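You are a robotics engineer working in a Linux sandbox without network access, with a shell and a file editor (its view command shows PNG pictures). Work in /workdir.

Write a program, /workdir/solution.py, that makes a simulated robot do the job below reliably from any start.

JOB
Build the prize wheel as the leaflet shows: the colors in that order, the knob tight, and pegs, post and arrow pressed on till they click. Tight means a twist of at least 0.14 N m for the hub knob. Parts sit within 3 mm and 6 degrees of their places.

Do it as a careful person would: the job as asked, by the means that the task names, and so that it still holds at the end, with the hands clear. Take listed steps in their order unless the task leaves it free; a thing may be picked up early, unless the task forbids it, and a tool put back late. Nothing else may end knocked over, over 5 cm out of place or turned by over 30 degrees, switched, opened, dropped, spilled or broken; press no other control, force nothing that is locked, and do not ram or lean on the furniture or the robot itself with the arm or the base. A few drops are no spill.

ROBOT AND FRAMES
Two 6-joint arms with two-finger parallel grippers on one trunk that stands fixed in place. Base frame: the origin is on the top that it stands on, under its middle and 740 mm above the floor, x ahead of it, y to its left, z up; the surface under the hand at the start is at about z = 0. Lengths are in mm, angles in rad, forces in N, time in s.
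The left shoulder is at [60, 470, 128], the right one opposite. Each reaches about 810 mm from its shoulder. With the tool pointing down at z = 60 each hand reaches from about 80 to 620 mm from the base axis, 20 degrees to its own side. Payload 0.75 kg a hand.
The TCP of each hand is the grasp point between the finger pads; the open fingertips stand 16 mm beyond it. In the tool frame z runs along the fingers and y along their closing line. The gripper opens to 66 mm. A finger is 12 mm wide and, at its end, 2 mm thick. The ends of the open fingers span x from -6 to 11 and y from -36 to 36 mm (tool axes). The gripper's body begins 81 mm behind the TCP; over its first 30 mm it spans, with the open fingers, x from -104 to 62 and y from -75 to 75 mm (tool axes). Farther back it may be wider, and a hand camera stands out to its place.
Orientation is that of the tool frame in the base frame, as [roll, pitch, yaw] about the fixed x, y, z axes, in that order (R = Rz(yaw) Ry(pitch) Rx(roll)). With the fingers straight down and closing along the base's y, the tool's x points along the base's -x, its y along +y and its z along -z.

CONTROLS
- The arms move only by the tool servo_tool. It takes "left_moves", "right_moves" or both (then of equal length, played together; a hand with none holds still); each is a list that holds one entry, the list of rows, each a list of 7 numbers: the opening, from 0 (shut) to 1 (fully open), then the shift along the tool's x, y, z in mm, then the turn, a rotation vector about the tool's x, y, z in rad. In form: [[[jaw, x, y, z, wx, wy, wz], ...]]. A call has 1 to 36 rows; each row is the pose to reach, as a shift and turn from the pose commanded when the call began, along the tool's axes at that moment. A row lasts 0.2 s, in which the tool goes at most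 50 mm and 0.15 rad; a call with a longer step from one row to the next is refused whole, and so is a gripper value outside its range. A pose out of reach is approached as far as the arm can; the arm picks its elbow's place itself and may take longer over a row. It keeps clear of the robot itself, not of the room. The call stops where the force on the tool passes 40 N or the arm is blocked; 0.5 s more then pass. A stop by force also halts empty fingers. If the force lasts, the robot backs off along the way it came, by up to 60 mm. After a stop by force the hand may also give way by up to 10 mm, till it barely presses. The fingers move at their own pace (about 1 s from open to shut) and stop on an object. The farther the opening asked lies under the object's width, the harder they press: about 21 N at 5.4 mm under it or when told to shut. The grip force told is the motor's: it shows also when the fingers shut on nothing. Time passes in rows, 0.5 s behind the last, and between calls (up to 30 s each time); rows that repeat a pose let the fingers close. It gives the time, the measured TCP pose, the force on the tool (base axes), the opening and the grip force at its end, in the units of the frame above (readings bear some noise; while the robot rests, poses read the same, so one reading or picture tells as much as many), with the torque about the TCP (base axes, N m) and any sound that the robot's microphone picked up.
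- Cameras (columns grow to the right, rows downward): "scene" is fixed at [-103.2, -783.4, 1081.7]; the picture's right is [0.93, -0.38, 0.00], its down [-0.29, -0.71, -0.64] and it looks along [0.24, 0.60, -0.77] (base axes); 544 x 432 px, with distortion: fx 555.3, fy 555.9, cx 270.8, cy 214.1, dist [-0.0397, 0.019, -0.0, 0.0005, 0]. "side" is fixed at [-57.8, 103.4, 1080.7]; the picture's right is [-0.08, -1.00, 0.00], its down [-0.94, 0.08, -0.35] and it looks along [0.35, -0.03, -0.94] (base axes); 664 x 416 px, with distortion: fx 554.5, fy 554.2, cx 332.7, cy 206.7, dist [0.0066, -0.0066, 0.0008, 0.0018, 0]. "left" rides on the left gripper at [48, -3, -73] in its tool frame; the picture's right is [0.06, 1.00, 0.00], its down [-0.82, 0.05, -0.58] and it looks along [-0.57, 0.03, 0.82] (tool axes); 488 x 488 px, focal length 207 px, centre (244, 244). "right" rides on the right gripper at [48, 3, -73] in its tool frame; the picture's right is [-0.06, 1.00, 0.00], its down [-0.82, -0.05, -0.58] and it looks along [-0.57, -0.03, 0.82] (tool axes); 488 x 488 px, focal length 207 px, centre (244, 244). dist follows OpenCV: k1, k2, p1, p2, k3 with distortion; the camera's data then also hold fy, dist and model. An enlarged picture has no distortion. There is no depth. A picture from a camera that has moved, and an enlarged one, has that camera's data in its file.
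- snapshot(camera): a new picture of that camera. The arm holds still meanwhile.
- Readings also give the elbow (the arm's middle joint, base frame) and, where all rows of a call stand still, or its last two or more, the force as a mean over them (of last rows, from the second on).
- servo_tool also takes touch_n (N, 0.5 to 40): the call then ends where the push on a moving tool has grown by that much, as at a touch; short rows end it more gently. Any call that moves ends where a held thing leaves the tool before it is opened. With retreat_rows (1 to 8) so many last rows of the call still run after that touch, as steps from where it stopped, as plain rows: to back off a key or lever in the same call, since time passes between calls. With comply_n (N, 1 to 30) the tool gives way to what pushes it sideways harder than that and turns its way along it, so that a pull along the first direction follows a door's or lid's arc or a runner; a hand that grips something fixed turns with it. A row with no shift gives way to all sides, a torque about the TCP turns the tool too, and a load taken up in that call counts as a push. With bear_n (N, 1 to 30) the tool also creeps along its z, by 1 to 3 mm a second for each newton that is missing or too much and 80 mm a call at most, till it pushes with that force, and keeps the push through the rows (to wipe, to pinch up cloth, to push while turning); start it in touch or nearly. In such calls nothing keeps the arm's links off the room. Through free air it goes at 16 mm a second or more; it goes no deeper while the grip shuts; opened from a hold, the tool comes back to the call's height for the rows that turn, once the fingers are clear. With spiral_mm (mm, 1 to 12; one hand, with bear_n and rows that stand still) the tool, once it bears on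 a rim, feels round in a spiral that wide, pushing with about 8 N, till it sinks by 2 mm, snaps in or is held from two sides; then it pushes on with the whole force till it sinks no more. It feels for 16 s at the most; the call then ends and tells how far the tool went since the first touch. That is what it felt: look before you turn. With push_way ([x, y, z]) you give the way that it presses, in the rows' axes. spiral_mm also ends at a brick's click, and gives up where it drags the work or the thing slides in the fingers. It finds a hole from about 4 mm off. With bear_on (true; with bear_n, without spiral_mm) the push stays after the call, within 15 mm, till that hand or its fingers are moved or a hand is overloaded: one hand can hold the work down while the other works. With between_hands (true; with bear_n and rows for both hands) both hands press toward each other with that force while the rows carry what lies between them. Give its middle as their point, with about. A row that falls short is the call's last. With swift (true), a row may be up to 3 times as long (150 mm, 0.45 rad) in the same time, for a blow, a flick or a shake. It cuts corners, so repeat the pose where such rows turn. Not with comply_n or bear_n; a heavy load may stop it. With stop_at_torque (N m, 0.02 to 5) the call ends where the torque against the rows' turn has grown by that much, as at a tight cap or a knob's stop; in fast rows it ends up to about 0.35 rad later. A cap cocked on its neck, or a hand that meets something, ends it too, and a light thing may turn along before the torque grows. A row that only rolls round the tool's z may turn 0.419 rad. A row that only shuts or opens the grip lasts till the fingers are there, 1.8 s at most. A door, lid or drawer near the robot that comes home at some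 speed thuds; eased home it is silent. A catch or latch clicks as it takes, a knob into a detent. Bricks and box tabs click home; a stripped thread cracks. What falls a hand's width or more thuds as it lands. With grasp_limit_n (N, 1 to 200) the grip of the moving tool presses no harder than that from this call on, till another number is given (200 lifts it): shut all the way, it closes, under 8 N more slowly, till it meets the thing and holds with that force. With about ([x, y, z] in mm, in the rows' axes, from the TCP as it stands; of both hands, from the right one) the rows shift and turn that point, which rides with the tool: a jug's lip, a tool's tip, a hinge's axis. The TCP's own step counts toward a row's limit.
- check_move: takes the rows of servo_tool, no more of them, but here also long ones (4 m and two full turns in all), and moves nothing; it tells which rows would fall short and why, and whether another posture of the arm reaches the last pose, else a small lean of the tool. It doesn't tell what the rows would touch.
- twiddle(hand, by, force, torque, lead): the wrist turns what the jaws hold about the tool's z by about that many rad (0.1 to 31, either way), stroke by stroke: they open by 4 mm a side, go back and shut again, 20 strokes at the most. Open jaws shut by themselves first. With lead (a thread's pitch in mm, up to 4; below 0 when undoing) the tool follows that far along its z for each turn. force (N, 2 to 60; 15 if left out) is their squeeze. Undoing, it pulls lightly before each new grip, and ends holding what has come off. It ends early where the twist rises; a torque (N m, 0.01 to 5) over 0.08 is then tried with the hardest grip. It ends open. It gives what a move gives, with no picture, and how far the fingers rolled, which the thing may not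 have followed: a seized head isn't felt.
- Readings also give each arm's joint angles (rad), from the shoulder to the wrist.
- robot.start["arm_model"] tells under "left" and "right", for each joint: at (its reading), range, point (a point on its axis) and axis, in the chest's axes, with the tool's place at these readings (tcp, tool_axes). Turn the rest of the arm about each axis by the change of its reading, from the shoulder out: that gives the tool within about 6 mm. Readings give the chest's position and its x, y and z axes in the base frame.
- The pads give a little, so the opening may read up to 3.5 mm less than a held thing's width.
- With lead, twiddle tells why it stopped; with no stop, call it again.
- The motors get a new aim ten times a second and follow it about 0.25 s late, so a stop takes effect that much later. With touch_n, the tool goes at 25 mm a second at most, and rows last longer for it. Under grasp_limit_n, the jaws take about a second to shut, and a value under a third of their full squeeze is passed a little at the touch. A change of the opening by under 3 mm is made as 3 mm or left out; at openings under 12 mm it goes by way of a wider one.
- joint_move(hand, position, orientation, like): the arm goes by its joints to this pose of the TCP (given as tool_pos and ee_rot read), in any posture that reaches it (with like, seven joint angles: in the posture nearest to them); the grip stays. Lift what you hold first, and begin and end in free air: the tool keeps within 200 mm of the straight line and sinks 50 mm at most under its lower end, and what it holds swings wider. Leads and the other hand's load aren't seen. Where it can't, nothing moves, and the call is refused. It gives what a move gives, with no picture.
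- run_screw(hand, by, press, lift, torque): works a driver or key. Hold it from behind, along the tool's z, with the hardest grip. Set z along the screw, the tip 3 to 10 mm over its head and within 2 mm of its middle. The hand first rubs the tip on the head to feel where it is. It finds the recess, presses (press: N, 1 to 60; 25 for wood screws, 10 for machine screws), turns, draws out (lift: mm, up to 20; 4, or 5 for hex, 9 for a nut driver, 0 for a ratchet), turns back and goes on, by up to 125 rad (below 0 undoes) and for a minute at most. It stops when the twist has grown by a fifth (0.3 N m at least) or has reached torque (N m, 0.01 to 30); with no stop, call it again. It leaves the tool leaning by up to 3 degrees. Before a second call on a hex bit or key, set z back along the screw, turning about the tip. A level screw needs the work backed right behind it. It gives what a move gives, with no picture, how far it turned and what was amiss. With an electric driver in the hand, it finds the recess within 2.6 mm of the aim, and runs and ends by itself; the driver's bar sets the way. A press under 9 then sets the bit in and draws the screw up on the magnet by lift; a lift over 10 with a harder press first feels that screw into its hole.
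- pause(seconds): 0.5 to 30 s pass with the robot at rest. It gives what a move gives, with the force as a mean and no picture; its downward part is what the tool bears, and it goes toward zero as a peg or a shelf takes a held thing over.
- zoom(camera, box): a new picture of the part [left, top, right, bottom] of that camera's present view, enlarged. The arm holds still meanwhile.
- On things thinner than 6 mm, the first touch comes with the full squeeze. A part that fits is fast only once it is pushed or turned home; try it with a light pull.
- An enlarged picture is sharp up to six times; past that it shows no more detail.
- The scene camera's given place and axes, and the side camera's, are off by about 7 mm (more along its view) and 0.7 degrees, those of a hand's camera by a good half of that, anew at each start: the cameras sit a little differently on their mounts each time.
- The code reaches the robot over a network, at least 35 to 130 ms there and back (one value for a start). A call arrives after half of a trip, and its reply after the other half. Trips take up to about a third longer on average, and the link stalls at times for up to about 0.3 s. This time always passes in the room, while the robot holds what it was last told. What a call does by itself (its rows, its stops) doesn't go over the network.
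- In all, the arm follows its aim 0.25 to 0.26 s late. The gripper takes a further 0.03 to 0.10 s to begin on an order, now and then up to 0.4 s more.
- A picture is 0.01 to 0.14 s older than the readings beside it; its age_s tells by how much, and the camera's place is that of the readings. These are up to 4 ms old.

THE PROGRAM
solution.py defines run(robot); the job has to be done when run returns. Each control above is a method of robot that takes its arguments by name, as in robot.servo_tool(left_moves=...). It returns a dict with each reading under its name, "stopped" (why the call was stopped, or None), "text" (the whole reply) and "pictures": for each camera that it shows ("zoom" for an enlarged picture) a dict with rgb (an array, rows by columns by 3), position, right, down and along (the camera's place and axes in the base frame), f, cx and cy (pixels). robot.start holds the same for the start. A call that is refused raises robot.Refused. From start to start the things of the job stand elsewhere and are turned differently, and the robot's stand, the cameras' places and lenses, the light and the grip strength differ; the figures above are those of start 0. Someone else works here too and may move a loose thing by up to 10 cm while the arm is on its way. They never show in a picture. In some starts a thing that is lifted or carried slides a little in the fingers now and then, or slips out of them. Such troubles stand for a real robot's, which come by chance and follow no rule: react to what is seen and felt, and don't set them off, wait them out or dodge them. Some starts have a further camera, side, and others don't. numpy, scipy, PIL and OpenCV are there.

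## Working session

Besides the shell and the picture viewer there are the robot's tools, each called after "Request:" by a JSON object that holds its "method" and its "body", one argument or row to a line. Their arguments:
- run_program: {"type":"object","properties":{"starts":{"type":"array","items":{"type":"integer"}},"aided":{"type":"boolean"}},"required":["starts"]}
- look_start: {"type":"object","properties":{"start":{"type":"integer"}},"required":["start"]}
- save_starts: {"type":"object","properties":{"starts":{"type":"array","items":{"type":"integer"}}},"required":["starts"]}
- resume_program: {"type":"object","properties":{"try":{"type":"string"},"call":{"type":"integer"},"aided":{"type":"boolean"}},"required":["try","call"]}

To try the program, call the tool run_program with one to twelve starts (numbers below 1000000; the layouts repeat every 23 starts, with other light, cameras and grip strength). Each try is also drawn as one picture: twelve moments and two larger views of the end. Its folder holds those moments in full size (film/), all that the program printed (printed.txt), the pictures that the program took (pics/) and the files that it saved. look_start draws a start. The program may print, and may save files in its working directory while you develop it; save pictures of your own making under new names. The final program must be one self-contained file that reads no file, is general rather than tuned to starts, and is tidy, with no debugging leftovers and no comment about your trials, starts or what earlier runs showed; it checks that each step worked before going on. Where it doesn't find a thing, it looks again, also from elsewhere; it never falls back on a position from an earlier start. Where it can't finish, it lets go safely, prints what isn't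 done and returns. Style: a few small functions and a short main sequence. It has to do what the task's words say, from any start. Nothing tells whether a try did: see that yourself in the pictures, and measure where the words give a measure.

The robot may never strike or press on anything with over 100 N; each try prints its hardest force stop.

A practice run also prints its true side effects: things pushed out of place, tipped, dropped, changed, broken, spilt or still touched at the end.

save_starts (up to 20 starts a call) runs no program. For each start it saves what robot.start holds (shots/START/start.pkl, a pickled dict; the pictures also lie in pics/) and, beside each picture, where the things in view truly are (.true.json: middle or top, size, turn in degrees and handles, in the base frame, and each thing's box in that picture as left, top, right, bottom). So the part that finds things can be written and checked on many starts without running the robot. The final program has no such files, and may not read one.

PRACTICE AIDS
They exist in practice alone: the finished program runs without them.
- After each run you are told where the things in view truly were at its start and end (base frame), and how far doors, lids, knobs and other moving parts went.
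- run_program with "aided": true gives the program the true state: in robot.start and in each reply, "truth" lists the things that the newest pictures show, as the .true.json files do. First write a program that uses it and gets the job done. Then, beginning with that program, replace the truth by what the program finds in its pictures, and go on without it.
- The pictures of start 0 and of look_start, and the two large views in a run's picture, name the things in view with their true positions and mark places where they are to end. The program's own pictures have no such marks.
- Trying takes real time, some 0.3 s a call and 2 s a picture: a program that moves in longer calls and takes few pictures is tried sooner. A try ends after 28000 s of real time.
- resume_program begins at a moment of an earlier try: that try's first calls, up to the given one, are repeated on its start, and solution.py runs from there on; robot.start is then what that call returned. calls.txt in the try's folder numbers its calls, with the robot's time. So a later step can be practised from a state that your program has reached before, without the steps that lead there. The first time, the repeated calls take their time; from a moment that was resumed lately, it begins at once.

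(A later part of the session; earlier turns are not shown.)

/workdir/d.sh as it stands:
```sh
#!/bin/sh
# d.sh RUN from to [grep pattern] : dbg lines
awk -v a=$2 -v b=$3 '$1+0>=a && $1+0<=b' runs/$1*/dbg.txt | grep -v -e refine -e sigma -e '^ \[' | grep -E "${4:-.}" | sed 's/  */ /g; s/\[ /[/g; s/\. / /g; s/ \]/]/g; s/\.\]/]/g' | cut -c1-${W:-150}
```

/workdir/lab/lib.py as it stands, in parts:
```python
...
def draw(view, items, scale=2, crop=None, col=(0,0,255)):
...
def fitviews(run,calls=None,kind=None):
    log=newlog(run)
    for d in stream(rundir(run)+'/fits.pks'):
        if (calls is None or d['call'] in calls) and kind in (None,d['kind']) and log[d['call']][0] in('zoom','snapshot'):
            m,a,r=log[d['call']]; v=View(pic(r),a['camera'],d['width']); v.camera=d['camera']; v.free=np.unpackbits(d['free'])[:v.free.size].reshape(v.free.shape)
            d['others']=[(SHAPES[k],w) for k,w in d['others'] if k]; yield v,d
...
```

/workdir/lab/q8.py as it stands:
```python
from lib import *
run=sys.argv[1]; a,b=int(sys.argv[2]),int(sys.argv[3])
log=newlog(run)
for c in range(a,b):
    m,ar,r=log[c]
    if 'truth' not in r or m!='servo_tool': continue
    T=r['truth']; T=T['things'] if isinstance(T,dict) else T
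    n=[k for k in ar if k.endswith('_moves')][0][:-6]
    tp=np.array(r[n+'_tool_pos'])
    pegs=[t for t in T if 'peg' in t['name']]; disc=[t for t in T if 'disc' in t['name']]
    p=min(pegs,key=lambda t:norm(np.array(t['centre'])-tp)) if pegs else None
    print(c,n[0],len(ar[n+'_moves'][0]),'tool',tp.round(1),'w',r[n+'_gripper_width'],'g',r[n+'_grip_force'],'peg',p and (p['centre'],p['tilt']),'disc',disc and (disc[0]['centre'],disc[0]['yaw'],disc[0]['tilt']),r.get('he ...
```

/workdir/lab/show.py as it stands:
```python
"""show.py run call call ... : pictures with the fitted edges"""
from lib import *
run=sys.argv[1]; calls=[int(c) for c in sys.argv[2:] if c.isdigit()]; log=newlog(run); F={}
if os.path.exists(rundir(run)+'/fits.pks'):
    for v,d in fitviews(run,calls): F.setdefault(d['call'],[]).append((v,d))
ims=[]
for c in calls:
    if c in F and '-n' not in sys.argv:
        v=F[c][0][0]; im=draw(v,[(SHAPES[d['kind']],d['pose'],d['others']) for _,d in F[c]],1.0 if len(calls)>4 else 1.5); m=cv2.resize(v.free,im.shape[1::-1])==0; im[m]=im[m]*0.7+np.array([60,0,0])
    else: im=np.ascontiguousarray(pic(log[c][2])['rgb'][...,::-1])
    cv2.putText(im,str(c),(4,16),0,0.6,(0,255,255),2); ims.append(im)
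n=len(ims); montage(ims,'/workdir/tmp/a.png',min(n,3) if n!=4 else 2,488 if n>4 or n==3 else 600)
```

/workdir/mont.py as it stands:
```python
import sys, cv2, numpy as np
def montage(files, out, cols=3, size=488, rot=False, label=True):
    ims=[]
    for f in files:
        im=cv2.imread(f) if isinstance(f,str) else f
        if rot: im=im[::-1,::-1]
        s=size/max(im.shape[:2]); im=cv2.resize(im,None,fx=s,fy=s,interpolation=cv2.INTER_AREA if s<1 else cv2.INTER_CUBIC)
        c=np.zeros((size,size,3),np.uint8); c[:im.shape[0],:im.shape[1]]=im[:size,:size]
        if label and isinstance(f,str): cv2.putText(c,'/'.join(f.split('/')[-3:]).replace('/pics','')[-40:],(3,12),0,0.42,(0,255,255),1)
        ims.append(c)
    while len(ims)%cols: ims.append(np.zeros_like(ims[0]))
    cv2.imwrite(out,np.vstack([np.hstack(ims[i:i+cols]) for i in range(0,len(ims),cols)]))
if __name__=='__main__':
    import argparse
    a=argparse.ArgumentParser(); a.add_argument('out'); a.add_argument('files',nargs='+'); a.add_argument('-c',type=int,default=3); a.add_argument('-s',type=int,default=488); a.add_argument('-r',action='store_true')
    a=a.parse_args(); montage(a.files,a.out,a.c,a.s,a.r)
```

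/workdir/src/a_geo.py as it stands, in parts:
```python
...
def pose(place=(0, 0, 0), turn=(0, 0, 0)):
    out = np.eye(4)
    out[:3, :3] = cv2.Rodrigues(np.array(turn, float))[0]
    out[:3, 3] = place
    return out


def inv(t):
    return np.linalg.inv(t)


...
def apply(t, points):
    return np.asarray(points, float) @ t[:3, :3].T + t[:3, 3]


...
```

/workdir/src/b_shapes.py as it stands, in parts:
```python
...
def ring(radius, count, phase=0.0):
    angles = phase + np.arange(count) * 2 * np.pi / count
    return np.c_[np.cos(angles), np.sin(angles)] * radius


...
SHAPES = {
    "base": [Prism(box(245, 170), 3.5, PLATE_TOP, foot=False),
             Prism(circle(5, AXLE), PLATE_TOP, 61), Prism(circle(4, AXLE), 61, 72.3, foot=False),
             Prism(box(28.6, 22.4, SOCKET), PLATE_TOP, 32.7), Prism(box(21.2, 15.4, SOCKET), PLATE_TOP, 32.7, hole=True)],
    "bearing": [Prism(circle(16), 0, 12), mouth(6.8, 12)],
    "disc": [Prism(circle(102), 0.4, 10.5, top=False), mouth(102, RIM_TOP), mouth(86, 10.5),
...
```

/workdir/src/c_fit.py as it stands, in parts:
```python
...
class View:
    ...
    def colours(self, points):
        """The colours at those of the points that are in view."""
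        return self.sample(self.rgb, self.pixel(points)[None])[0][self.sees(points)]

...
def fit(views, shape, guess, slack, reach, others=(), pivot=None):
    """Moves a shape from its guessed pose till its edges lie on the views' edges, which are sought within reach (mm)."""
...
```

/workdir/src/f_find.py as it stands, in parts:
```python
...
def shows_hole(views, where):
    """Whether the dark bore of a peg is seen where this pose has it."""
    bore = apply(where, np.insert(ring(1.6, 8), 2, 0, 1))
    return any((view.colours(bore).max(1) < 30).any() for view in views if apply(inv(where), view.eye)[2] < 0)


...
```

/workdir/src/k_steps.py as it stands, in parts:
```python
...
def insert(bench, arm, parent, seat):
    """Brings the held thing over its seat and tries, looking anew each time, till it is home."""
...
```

View /workdir/tmp/a.png

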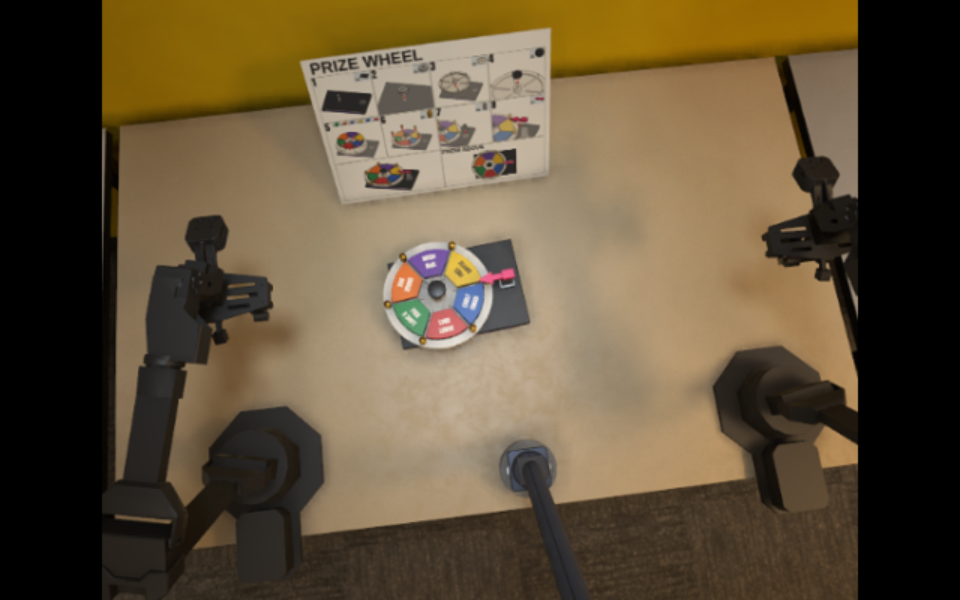

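```bash
cd /workdir && for s in 70 72 74 75; do echo "=== $s"; W=140 ./d.sh 043_start$s 0 2000 | grep -v -e ' push ' -e 'locate' | grep -B5 -A7 'TROUBLE the fingers\|TROUBLE no hand\|does not click'; done
```

```text
=== 70
 83 examine peg 147 0.98 [0.16 -0.17 -0.1 -0 -0 0]
 86 examine peg 154 0.96 [-0.61 0.27 1.12 -0 -0 0]
 88 hover 1 4.31 [-0.11 -0.16 0.03]
 90 sink [-0.28 -0.51 1.44]
 91 grip 0.0 25.5
 91 TROUBLE the fingers missed the peg
 91 CHECKPOINT trouble cpu 153
 112 examine peg 76 0.84 [16.67 -14.07 -0.76 0 -0 -3.06]
 112 plan peg left 50 5.1 ('RELAY', array([200.5 , 54.53]))
 114 examine peg 146 0.98 [-7.93 17.41 -0.4 -0 0 3.07]
 114 plan peg left 30 6.6 ('RELAY', array([101., 150]))
 116 examine peg 152 0.93 [-1.1 0.85 0.51 0 0 0]
 119 examine peg 150 0.96 [0.1 -0.07 0.48 -0 -0 -0]
=== 72
1008 examine red wedge 134 0.82 [1.14 1.16 -1.45 0.04 0 0.02]
1011 examine red wedge 147 0.9 [0.08 -0.33 -2.42 0.01 0.03 -0]
1013 hover 1 5.07 [-0.31 0.28 -0.01]
1015 sink [0.62 -0.74 1.57]
1016 grip 0.0 22.0
1016 TROUBLE the fingers missed the red wedge
1016 CHECKPOINT trouble cpu 312
1034 seat red wedge 348 0.86 [1.18 1.05 -1.7 -0 0.03 -0] True
1047 seat orange wedge 326 0.82 [0.15 -0.07 -1.25 0 -0.01 -0] True
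1047 seat red wedge 347 0.85 [0.63 0.82 -1.26 0 0.01 0] True
1047 seat purple wedge 331 0.89 [0.6 0.01 -1.53 0 0.02 -0] True
1047 seat yellow wedge 301 0.82 [0.46 0.58 -1.5 0.01 0.02 -0.01] True
1047 seat blue wedge 330 0.87 [0.56 0.53 -1.17 0 0.02 0.02] True
=== 74
 961 examine peg 140 1.0 [10.76 19.06 0.01 0 0 3.14]
 961 plan peg left 5 1.5 
 964 examine peg 132 0.94 [-11.16 -19.08 0.05 0 0 3.14]
 964 plan peg left 5 1.5 
 967 examine peg 140 1.0 [11.15 19.17 -0.04 0 0 -3.13]
 967 TROUBLE no hand gets at the peg
 967 CHECKPOINT trouble cpu 271
 989 examine peg 89 0.87 [0.19 0.42 0.03 0 -0 -0]
 989 plan peg right 35 2.0 
 992 examine peg 104 1.0 [-0.39 1.01 0.38 0 -0 0.01]
 995 examine peg 104 1.0 [-0.16 0.34 0.45 0 -0 -0]
 998 hover 2 3.24 [-0.18 -0.12 -0.12]
 999 sink [0.53 0.55 -0.11]
=== 75
 755 grip 11.8 33.0
 757 hold peg 34 1.0 [-0.49 0.22 -0.47 -0 -0.01 -0] 11.8 
 759 hold peg 34 1.0 [-0.52 0.25 -0.18 -0 0 -0.01] 11.8 
 762 hold peg 34 1.0 [-0.48 0.23 -0.26 -0 -0 -0] 11.8 
 772 hover 8 5.28 [-0.3 -0.17 -0.29]
 781 TROUBLE the peg does not click
 781 CHECKPOINT trouble cpu 215
 785 hold peg 33 1.0 [0.1 0.45 1.35 -0 0.07 -0.01] 11.8 
 807 examine peg 136 0.98 [3.36 -0.13 -0.19 0 -0 0.01]
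 807 plan peg left 20 5.6 ('RELAY', array([409., 405]))
 809 examine peg 143 0.96 [-0.42 0.33 0.44 0 0 -0.01]
 812 examine peg 163 0.99 [-0.03 0.05 0.13 0 0 0]
 814 hover 1 2.66 [0.35 -0.6 0]
--
 834 grip 11.5 32.9
 836 hold peg 71 1.0 [0 0.16 0.84 -0 -0 -0] 11.5 
 838 hold peg 73 1.0 [0.32 0.16 1.79 -0 -0.02 -0] 11.5 
 841 hold peg 72 1.0 [0.33 0.18 1.55 -0 -0.02 0] 11.5 
 844 hover 1 3.23 [-0.11 -0.03 -0.11]
 853 TROUBLE the peg does not click
 853 CHECKPOINT trouble cpu 229
 857 hold peg 71 1.0 [-1.68 0.02 5.94 0 -0.1 -0] 11.5 SLID
 879 examine peg 133 0.96 [0.76 0.58 -0.48 0 0 -0]
 879 plan peg left 37 3.3 
 882 examine peg 103 1.0 [-0.66 -0.29 -0.18 -0 0 0]
 885 examine peg 105 1.0 [0 0.45 0.58 -0 0 0]
 888 hover 2 2.7 [-0.52 0.31 0.12]
```

```bash
cd /workdir && W=140 ./d.sh 043_start72 985 1012; W=140 ./d.sh 043_start74 925 962;  W=140 ./d.sh 043_start70 78 86; cd lab; python3 q8.py 043_start70 84 93 | cut -c1-120; python3 show.py 043_start74 958 961 964 967 989 992 -n
```

```text
 987 CHECKPOINT arrow cpu 285
1000 locate disc 1316 0.64 [-0.89 0.74 0.88 -0.01 -0.01 -0.02]
1000 locate base 473 0.84 [1.49 -0.25 -0.33 -0 0 -0]
1000 locate disc 1319 0.66 [-0.65 0.44 0.81 -0.01 0.01 0.01]
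1000 seat orange wedge 312 0.78 [-0.4 0.19 -0.97 -0.01 -0.02 -0] True
1000 seat red wedge 284 0.69 [0.99 0.58 -1.56 -0.01 -0.02 -0] False
1000 seat purple wedge 343 0.92 [0.13 -0.55 -1.26 0 0.01 -0] True
1000 seat yellow wedge 327 0.88 [0.83 -0.39 -1.51 0.01 0.02 -0.02] True
1000 seat blue wedge 338 0.9 [1.14 0.04 -1.53 0.01 0.02 0.01] True
1000 seat green wedge 378 0.87 [0.26 0.56 -0.82 -0 0.01 0.01] True
1000 plan red wedge left 0 6.0 
1002 examine red wedge 0 0.0 [0 0 -38.94 0.01 -0.01 -0]
1004 found again? red wedge [306.12 8.66] [302.86 11.4 53.16] 0.85
1006 examine red wedge 152 0.81 [0.11 3.05 3.74 -0.11 0.07 -0.05]
1006 plan red wedge left 3 1.1 
1008 examine red wedge 134 0.82 [1.14 1.16 -1.45 0.04 0 0.02]
1011 examine red wedge 147 0.9 [0.08 -0.33 -2.42 0.01 0.03 -0]
 925 push 3 [0.1 0.02 7.28] [1.3, 3.2, 7.0]
 926 push 6 [-0.18 0.83 5.38] [2.7, -0.4, 7.2]
 927 push 9 [-0.2 0.95 2.89] [0.9, -3.1, 8.9]
 928 push 12 [-0.55 1.46 1.22] [1.4, -3.0, 12.3]
 929 TEXT servo_tool heard: snap
 929 push 15 [-0.57 2.05 -2.95] [3.5, -4.3, 12.5]
 932 CHECKPOINT peg cpu 263
 932 plan peg left 55 5.3 ('RELAY', array([335.5 , 309.53]))
 934 examine peg 95 1.0 [0.47 0.02 -0.28 0 -0 0]
 937 examine peg 109 1.0 [-0.59 0 0.76 -0 0 -0]
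 939 hover 1 3.48 [-0.19 -0.73 0.05]
 940 sink [0.17 0.22 -0.4]
 941 grip 12.2 24.4
 943 hold peg 43 1.0 [-0.03 -0.13 -0.59 -0 -0.01 -0.01] 12.2 
 945 hold peg 42 1.0 [0.13 -0.15 -0.38 -0 -0.01 -0.01] 11.9 
 949 CHECKPOINT peg cpu 268
 949 plan peg left 5 1.5 
 952 examine peg 118 0.84 [-11.05 -19.24 -0.29 -0 -0 3.12]
 952 plan peg left 5 1.5 
 955 examine peg 140 1.0 [11.28 19.31 -0.04 -0 -0 -3.13]
 955 plan peg left 5 1.5 
 958 examine peg 133 0.95 [-10.69 -19.18 -0.04 -0 -0 -3.14]
 958 plan peg left 5 1.5 
 961 examine peg 140 1.0 [10.76 19.06 0.01 0 0 3.14]
 961 plan peg left 5 1.5 
 80 touch left [345 195] 6.0 6 [-1.5, 1.1, 25.0]
 81 base(345,29)1.00 disc(381,336)0.86 purple wedge(563,-236)0.99 yellow wedge(345,-347)0.98 green wedge(85,-124)0.96 blue wedge(435,-167)0.
 81 hemmed peg 1.23 5.55
 81 CHECKPOINT known cpu 150
 81 plan peg left 25 5.6 ('RELAY', array([101., 150]))
 83 examine peg 147 0.98 [0.16 -0.17 -0.1 -0 -0 0]
 86 examine peg 154 0.96 [-0.61 0.27 1.12 -0 -0 0]
84 l 3 tool [484.8  46.5 130. ] w 19.8 g 0.0 peg ([500.0, 29.0, 7.0], 90) disc ([384.0, 273.0, 15.0], 83.0, 0) 
85 l 13 tool [501.5  32.   43.2] w 19.8 g 0.0 peg ([500.0, 29.0, 7.0], 90) disc ([384.0, 273.0, 15.0], 83.0, 0) 
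87 l 7 tool [501.9  32.2  27.6] w 19.8 g 0.1 peg ([500.0, 29.0, 7.0], 90) disc ([384.0, 273.0, 15.0], 83.0, 0) 
88 l 2 tool [501.3  31.2  27.2] w 19.8 g 0.1 peg ([500.0, 29.0, 7.0], 90) disc ([384.0, 273.0, 15.0], 83.0, 0) 
89 l 6 tool [499.3  32.   19.4] w 19.8 g 0.1 peg ([500.0, 29.0, 7.0], 90) disc ([384.0, 273.0, 15.0], 83.0, 0) 
90 l 5 tool [500.4  31.   24.4] w 19.8 g 0.0 peg ([500.0, 29.0, 7.0], 90) disc ([384.0, 273.0, 15.0], 83.0, 0) 
91 l 3 tool [501.1  30.5  30.8] w 0.0 g 25.5 peg ([508.0, 32.0, 6.0], 90) disc ([384.0, 273.0, 15.0], 83.0, 0) 
```

View /workdir/tmp/a.png

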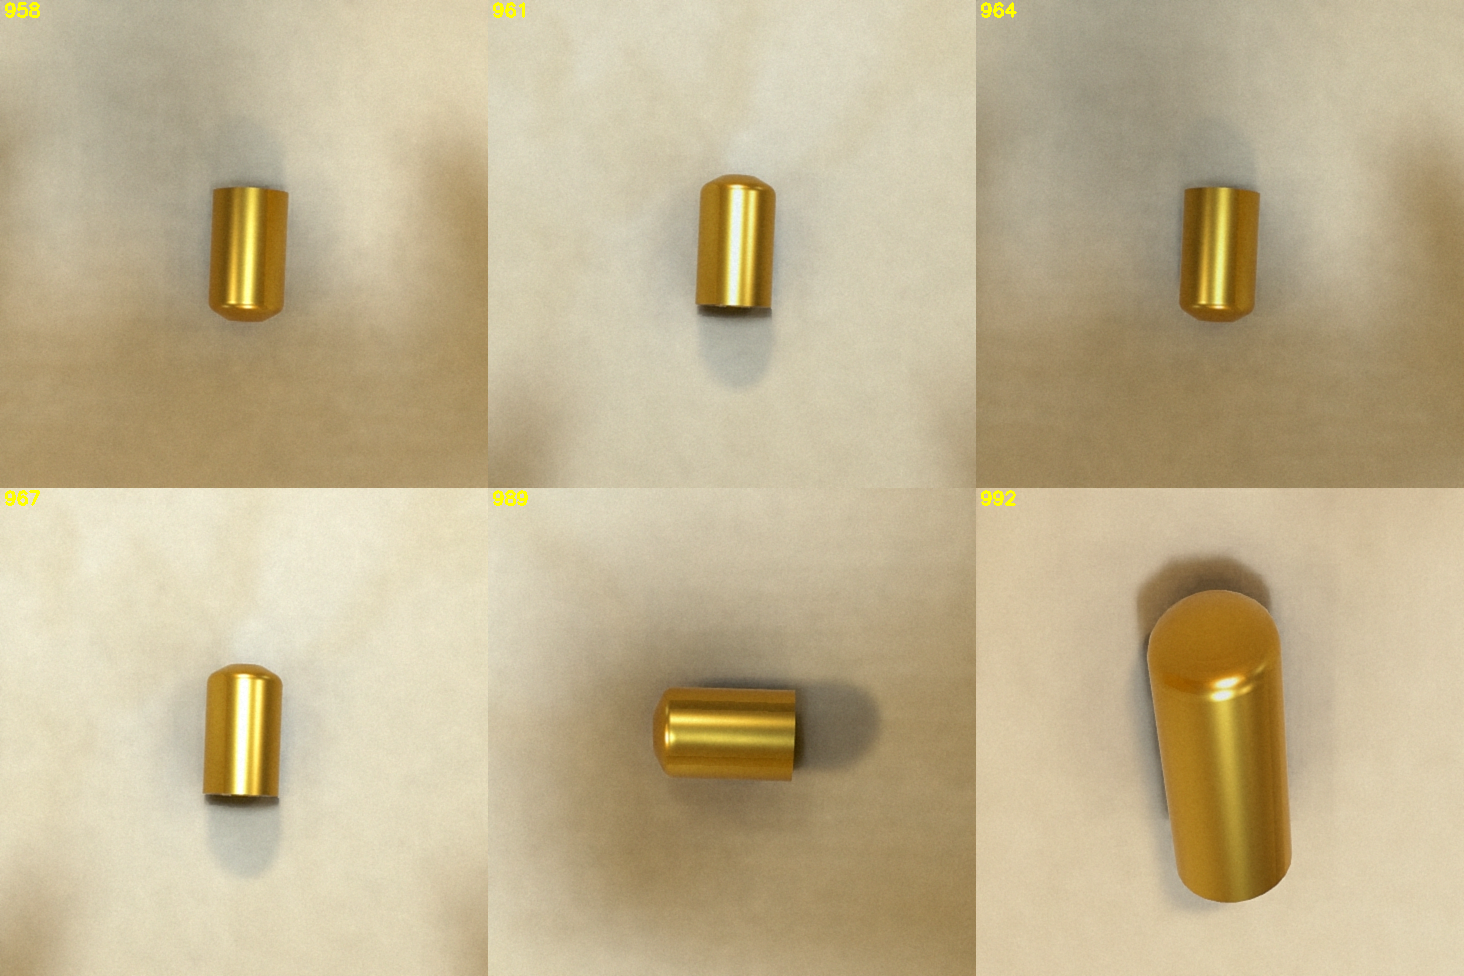

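```bash
cd /workdir && grep -h ' touch ' runs/04[123]*/dbg.txt | awk '{print $3,$(NF-4)}' | sort -k2 -n | awk '{printf "%s%s ",substr($1,1,1),$2}'; echo; cd lab; cat > r9.py <<'E'
from lib import *
for v,d in fitviews('043_start74',[952,955,958,961,964],'peg'):
    r=fit([v],SHAPES['peg'],d['guess'],d['slack'],d['reach'],d['others'])
    bore = apply(r.pose, np.insert(ring(1.6, 8), 2, 0, 1))
    print(d['call'],r.count,r.total,round(r.share,2),r.pose[:3,2],shows_hole([v],r.pose),apply(inv(r.pose), v.eye).round(),v.colours(bore).max(1))
E
python3 r9.py
```

```text
l-0.76 l-0.27 l-0.06 l0.03 l0.07 l0.1 r0.27 l0.29 l0.36 l0.36 l0.4 l0.58 l0.8 l0.81 l0.91 l0.91 r0.99 l1.05 l1.22 l1.28 r1.41 r1.41 l1.46 r1.48 r1.56 l1.61 r1.63 r1.64 l1.66 r1.69 r1.69 r1.7 r1.88 r1.95 r2.1 r2.26 r2.29 r2.37 r2.42 r2.51 r2.57 r3.18 r3.28 l6.0 
952 66 93 0.71 [-0.5   -0.866 -0.   ] False [-211.   -2.   26.] [140 147 146 153 153 151 147 140]
952 118 140 0.84 [0.517 0.856 0.001] False [-211.    2.   -3.] [164 136 126 140 183 167 154 160]
955 68 91 0.75 [ 0.5    0.866 -0.001] False [-211.   -3.   25.] [162 158 163 160 160 159 162 162]
955 140 140 1.0 [-0.51  -0.86   0.001] False [-211.    3.   -3.] [105 104 137 116 121 119 116 112]
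958 77 91 0.85 [-0.505 -0.863 -0.   ] False [-211.   -3.   25.] [148 148 149 153 153 147 147 143]
958 133 140 0.95 [0.506 0.862 0.001] False [-211.    3.   -3.] [187 157 138 162 202 185 167 180]
961 69 93 0.74 [ 0.498  0.867 -0.001] False [-211.   -4.   25.] [160 160 159 159 159 158 160 160]
961 140 140 1.0 [-0.508 -0.862  0.001] False [-211.    4.   -3.] [113 117 121 123 131 126 124 117]
964 83 93 0.89 [-0.513 -0.859 -0.   ] False [-211.   -3.   25.] [171 128 112 111 123 120 123 127]
964 132 141 0.94 [0.509 0.861 0.001] False [-211.    3.   -3.] [166 138 131 142 183 164 152 155]
```

```bash
cd /workdir/lab; cat > r9.py <<'E'
from lib import *
ims=[]
for v,d in fitviews('043_start74',[952,958,961],'peg'):
    r=fit([v],SHAPES['peg'],d['guess'],d['slack'],d['reach'],d['others'])
    im=draw(v,[(SHAPES['peg'],r.pose)],3,crop=40); cv2.putText(im,'%d %.2f'%(d['call'],r.share),(4,26),0,0.9,(255,0,0),2); ims.append(im)
montage(ims,'/workdir/tmp/a.png',3,480)
E
python3 r9.py
```

```text
(no output)
```

View /workdir/tmp/a.png

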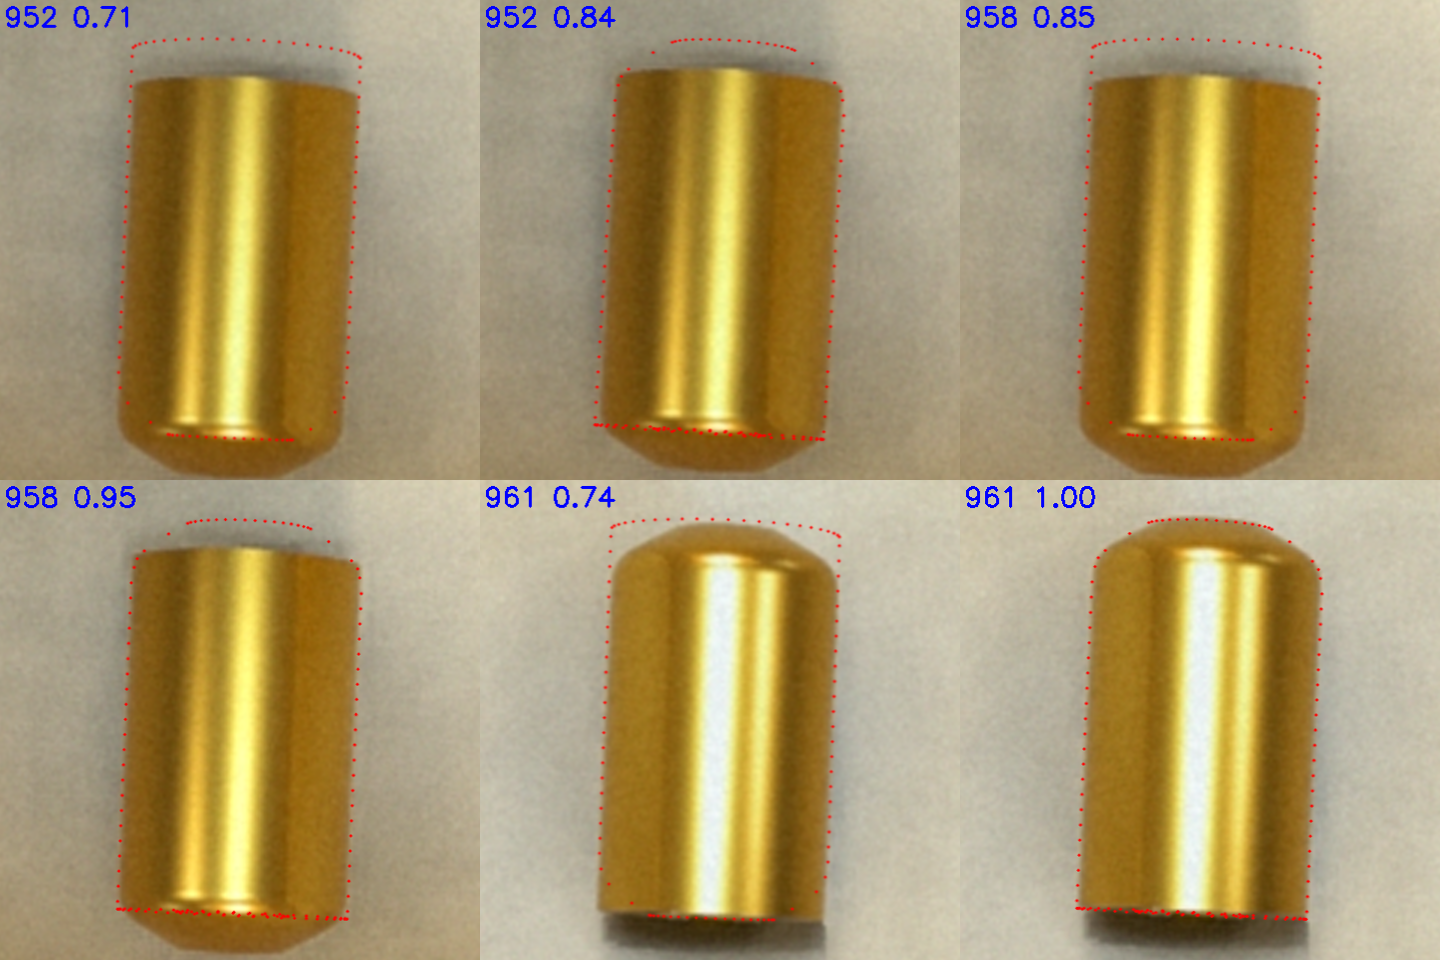

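```bash
cd /workdir; grep -h ' seat ' runs/04[23]*/dbg.txt | grep wedge | awk '{ if ($5>230) printf "%s\n",$6}' | sort -n | head -20 | paste -s; for s in 69 70 71 72 73 74 75 76 78 79; do tail -12 runs/043_start$s/dbg.txt | grep -E 'locate disc' | tail -1 | sed 's/  */ /g'; done; cd lab; python3 show.py 043_start72 990 992 994 996 998 1000 -n
```

```text
0.69	0.78	0.79	0.79	0.81	0.81	0.82	0.82	0.83	0.83	0.83	0.84	0.84	0.84	0.84	0.84	0.84	0.84	0.85	0.85
1096 locate disc 1855 0.91 [-0.24 0.17 0.04 -0. -0. 0. ]
1155 locate disc 1655 0.86 [ 0.03 0.16 0.79 -0. -0. -0. ]
1028 locate disc 1839 0.92 [-0.43 0.02 0.23 -0. -0. -0. ]
1047 locate disc 1435 0.71 [-0.7 0.1 0.99 -0.01 -0. -0. ]
1126 locate disc 1709 0.87 [-0.16 -0.14 0.26 -0. -0. -0. ]
1192 locate disc 1750 0.91 [-0.15 -0.27 0.74 0. -0. 0. ]
1056 locate disc 1591 0.83 [-0.16 -0. 0.75 -0. -0. 0. ]
1057 locate disc 1630 0.9 [ 0.07 -0.31 0.24 0. 0. -0. ]
1095 locate disc 1848 0.91 [-0.61 0.1 0.01 -0. -0. 0. ]
1099 locate disc 1769 0.92 [-0.04 -0. 0.67 0. 0. 0. ]
```

View /workdir/tmp/a.png

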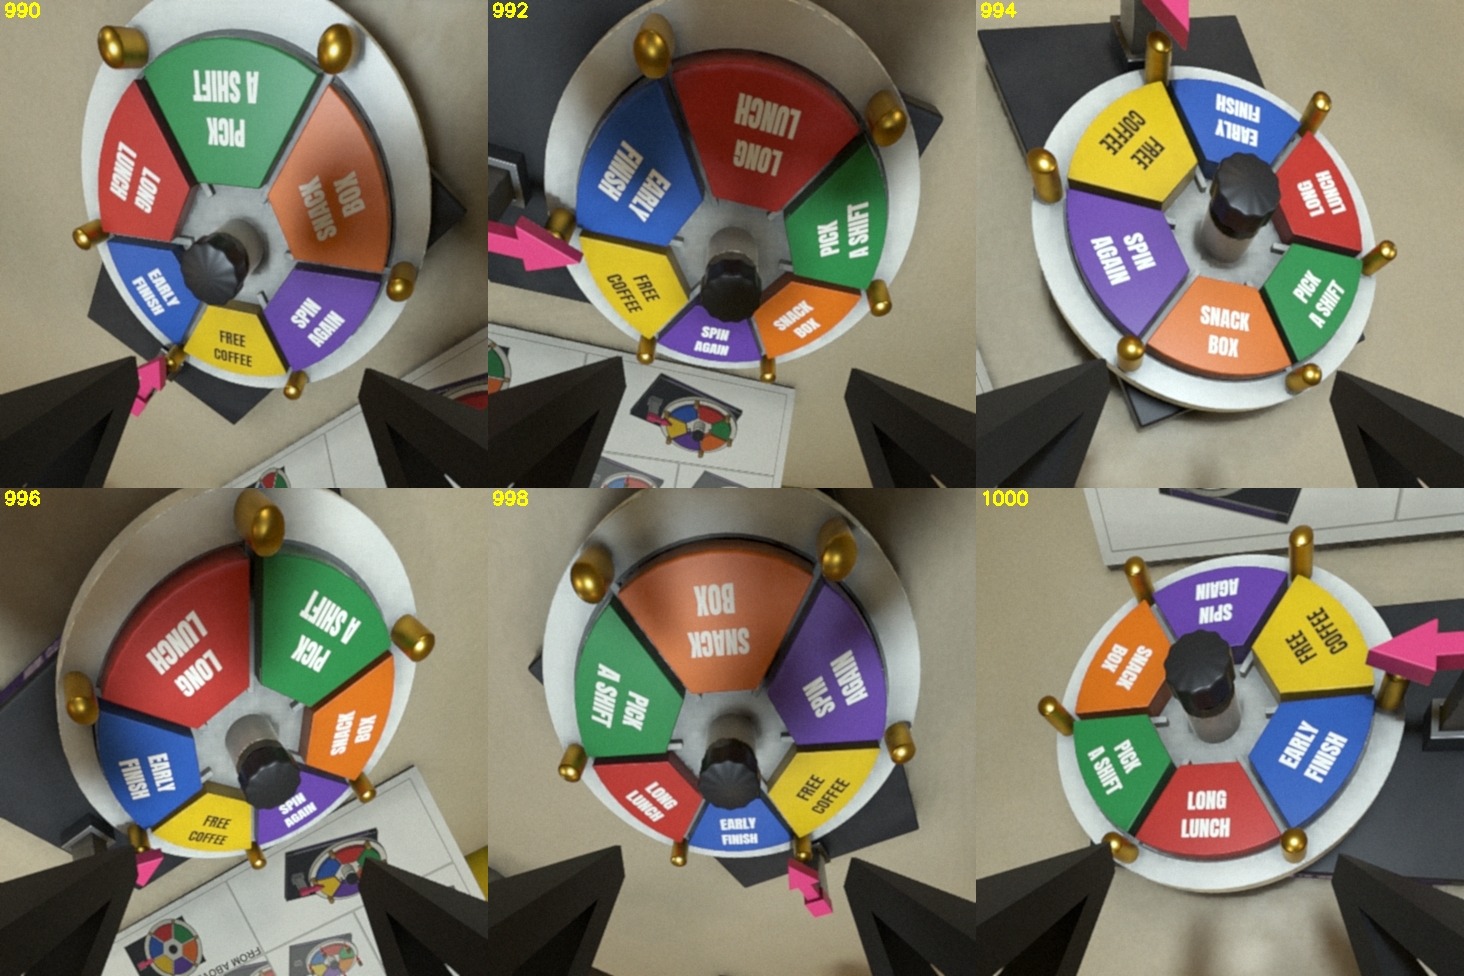

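```bash
cd /workdir && wc -l src/* && cat src/i_bench.py
```

```text
  105 src/a_geo.py
  128 src/b_shapes.py
  169 src/c_fit.py
   76 src/d_model.py
  207 src/e_arm.py
  232 src/f_find.py
  130 src/g_room.py
  132 src/h_plan.py
  196 src/i_bench.py
  327 src/j_hands.py
  156 src/k_steps.py
  148 src/l_main.py
 2006 total


# ---------------------------------------------------------------- the two arms and what they know of the table

class Bench:
    def __init__(self, robot):
        self.arms = [Arm(robot, name) for name in SIDE]
        self.things, self.views, self.colours = [], [], None
        self.leaflet = leaflet_steps(700), flat(500, 0) @ LEANING

    def all(self, kind):
        return [thing for thing in self.things if thing.kind == kind]

    def solids(self, *without):
        without += tuple(arm.held for arm in self.arms)
        return FIXTURES + [thing.solid for thing in self.things if thing not in without]

    def nearest(self, point):
        """The arms, the nearer to a point first."""
        return sorted(self.arms, key=lambda arm: norm(point - shoulder(arm.name)))

    def room(self, *without):
        return Room(self.solids(*without) + [self.leaflet])

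    def room_with_wheel(self, *without):
        """The room as it is once the wheel is built."""
        return Room(self.solids(*without) + [self.leaflet, (WHEEL, self.all("base")[0].pose)])

    def way(self, arm, tool):
        """The path that brings a hand up, and over to the safe height above a pose; None where there is none."""
        up, end = column(arm, arm.model.tool(arm.goal)), column(arm, tool)[-1]
        over = None if up[-1] is None or end is None else self.room().route(arm, up[-1], end)
        return over and up + over

    def move(self, arm, tool):
        path = self.way(arm, tool)
        if not path:
            raise Trouble(f"no free way for the {arm.name} arm")
        arm.play(path)

    def park(self, arm):
        rest = flat(290, 430 * SIDE[arm.name], 0, 240) @ DOWN
        if norm(gap(arm.tool, rest)[:3]) > 40:
            self.move(arm, rest)

    def travel(self, arm, tool):
        for other in self.arms:
            if other is not arm:
                self.park(other)
        self.move(arm, tool)

    def view(self, arm, target, distance=330, yaw=0.0, tilt=0.0, roll=0.0, size=0):
        """A picture of a point from above, or from as near to that as the arm can get; None where it can't."""
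        target, room, best = np.array(target, float), self.room(), (np.inf, None)
        heading = np.arctan2(*(target - shoulder(arm.name))[1::-1])
        for extra, lean in itertools.product((0, 30, 60), np.arange(-0.8, 0.7, 0.2)):
            tool = pose(turn=Z * (heading + yaw)) @ DOWN @ pose(turn=Y * (tilt + lean)) @ pose(turn=X * roll)
            tool[:3, 3] = target - tool[:3, :3] @ (CAMERA[arm.name][:3, 3] + (distance + extra) * np.array([-0.13, 0, 0.99]))
            if apply(tool, np.r_[BODY, [TIPS]])[:, 2].min() > SAFE_HEIGHT:
                cost = room.cost(arm, arm.model.joints(tool), OPEN) + 2.5 * abs(lean) + extra / 40
                best = min(best, (cost, tool), key=cheapest)
        if best[1] is not None and self.way(arm, best[1]):
            arm.jaw = OPEN
            self.travel(arm, best[1])
            return arm.look(target, size)


# ---------------------------------------------------------------- getting to know the table

SURVEY = [(330, 420), (540, 400), (520, 130), (310, 150), (340, 20), (90, 60), (110, 280)]
SECOND_SURVEY = [(230, 520), (430, 520), (600, 270), (420, 270), (480, 20), (200, 20), (210, 240), (20, 200), (30, 330)]
ANGLES = [(0, 0, 0.35), (1.2, 0, 0), (2.3, 0.3, -0.3), (0.3, -0.4, -0.35), (-1.2, 0, 0), (-2.3, 0.3, 0.3)]
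PARTS = {"base": 1, "disc": 1, "wedge": 6, "arrow": 1, "knob": 1, "bearing": 1, "peg": 6, "post": 1}
ROUGH = (10, 10, 10, 0.05, 0.05, 0.05)


def survey(bench, spots, distance=330, yaw=0.0):
    views = [bench.view(arm, (x, y * SIDE[arm.name], 0), distance, yaw * SIDE[arm.name]) for arm in bench.arms for x, y in spots]
    return [view for view in views if view]


def rough_fit(view):
    """The base as one view shows it, fitted from many guesses since the camera's pose is only roughly known."""
    guesses = [guess for guess in likely_places([view], "base", [], TABLE, 3, 5.0) if looks_right([view], Thing("base", guess))]
    best = max((settle([view], "base", guess, [], ROUGH, 20) for guess in guesses), key=Fit.merit, default=None)
    for _ in range(3 if best and best.count > 40 else 0):
        shifts = [np.r_[(best.pose[:3, 3] - view.eye) * 0.06, 0, 0, 0], *np.eye(6)[3:] * 0.07]
        guesses = [nudge(best.pose, shift * sign) for shift in shifts for sign in (1, -1)] + [best.pose @ flat(0, 0, np.pi)]
        best = max([best] + [fit([view], SHAPES["base"], guess, ROUGH, 12) for guess in guesses], key=Fit.merit)
    return best


def rough_base(views):
    """The views that agree on the base before the arms are calibrated, each with its fit."""
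    for view in views:
        view.base = view.base or rough_fit(view)
    found = [(view, view.base) for view in views if view.base and view.base.count > 60 and view.base.share > 0.72]

    def agreeing(result):
        return [(view, other) for view, other in found if (abs(gap(result.pose, other.pose)) < (60, 60, 50, 0.2, 0.2, 0.3)).all()]
    return max((agreeing(result) for _, result in found), key=lambda group: sum(result.count for _, result in group), default=[])


def refine(bench, sightings, things):
    """Adjusts the arms' models, the views and the things' places to sightings; returns the share of them that agree."""
    models = {arm.name: arm.model for arm in bench.arms}
    places = adjust(models, sightings, [thing.pose for thing in things])
    for thing, where in zip(things, places):
        thing.pose = where
    for view in bench.views:
        view.place(models[view.arm])
    dbg('refine', ' '.join('%s%d:%.0f' % (s.arm[0], s.key, norm(s.miss(models[s.arm], places[s.key]))) for s in sightings))  #D
    return np.mean([norm(s.miss(models[s.arm], places[s.key])) < 6 for s in sightings])


def calibrate(bench):
    """Learns where the hands and their cameras truly are, from many views of the large parts; tells if that worked."""
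    found = rough_base(bench.views)
    if not found:
        return False
    base = Thing("base", max(found, key=lambda pair: pair[1].count)[1].pose, usual_rest("base"))
    bench.views += filter(None, [bench.view(arm, base.pose[:3, 3] * (1, 1, 0), 240, *angles) for arm in bench.arms for angles in ANGLES])
    found = rough_base(bench.views)
    if min(sum(view.arm == name for view, _ in found) for name in SIDE) < 3:
        return False
    refine(bench, [Sighting(view, 0, result) for view, result in found], [base])
    things = [base]
    for slack, reach, more in ((6, 9, ()), (3, 5, ("disc", "wedge")), (1.5, 2, ())):
        for kind in more:
            things += search(bench.views, kind, FIXTURES + [thing.solid for thing in things], PARTS[kind], least=0.5)
        sightings = []
        for view, (key, thing) in itertools.product(bench.views, enumerate(things)):
            if norm(thing.middle - view.eye) < 480:
                result = fit_part([view], thing.kind, thing.pose, slack * np.array([1, 1, 1, 0.0033, 0.0033, 0.005]), reach)
                if result.count > (15 if thing.kind == "wedge" else 60) and result.share > 0.65:
                    sightings.append(Sighting(view, key, result))
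        agreed = refine(bench, sightings, things) if sightings else 0
    bench.things = [base]
    return agreed > 0.75


def touch_off(bench, arm):
    """Learns the length of a hand's fingers by a light touch on the table."""
    room = bench.room()
    spots, _ = room.free_spots(40)
    for spot in spots[np.argsort(norm(spots - (330, 130 * SIDE[arm.name])))]:
        tool = flat(*spot, np.arctan2(*(spot - shoulder(arm.name)[:2])[::-1]), 8) @ DOWN @ pose(-TIPS)
        if room.approach_cost(arm, tool, 20, 20) < 3:
            arm.jaw = 20
            bench.travel(arm, tool)
            come_down(arm, tool)
            for depth in (6, 5, 4):
                arm.dip(depth)
                if apply(arm.model.tool(arm.goal), TIPS)[2] < apply(arm.tool, TIPS)[2] - 4:
                    break
            arm.model.longer += np.clip(apply(arm.tool, finger_points(arm.width))[:, 2].min(), -5, 6)
            dbg('touch', arm.name, spot, arm.model.longer, depth, arm.reply[arm.name + '_force'])  #D
            arm.dip(-10)
            return


def find_parts(bench, all_ways=False):
    """Adds the parts that the views show and that are not known yet; returns what is still missing."""
    if not bench.colours:
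        leaflet, bench.colours = find_leaflet(bench.views)
        if leaflet:
            bench.leaflet = leaflet_steps(424), leaflet.pose
    board = SHAPES["leaflet"], bench.leaflet[1]
    for kind, count in PARTS.items():
        for way in range(len(RESTS[kind]) if all_ways else 1):
            if len(bench.all(kind)) < count:
                for thing in search(bench.views, kind, bench.solids() + [board], count + 4, way=way):
                    sure = thing.share > 0.86 and len(near(bench.views, thing.middle)) > 1
                    if len(bench.all(kind)) < count and (sure or verify(bench, thing)):
                        bench.things.append(thing)
    name_colours(bench.all("wedge"))
    return [kind for kind, count in PARTS.items() if len(bench.all(kind)) < count] + ["leaflet"] * (not bench.colours)


def get_to_know(bench):
    for yaw in (0, 0.6, -0.6):
        bench.things, bench.views = [], survey(bench, SURVEY, 330, yaw)
        if calibrate(bench):
            break
    else:
        raise Trouble("the base was not found")
    missing = find_parts(bench)
    for yaw in (0.8, -0.8):
        if missing:
            dbg('missing', missing)  #D
            bench.views += survey(bench, SECOND_SURVEY, 260, yaw)
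            missing = find_parts(bench, yaw < 0)
    for arm in bench.arms[::-1]:
        touch_off(bench, arm)
    dbg(' '.join('%s(%d,%d)%.2f' % (t, *t.middle[:2], t.share) for t in bench.things), missing)  #D
    return missing
```

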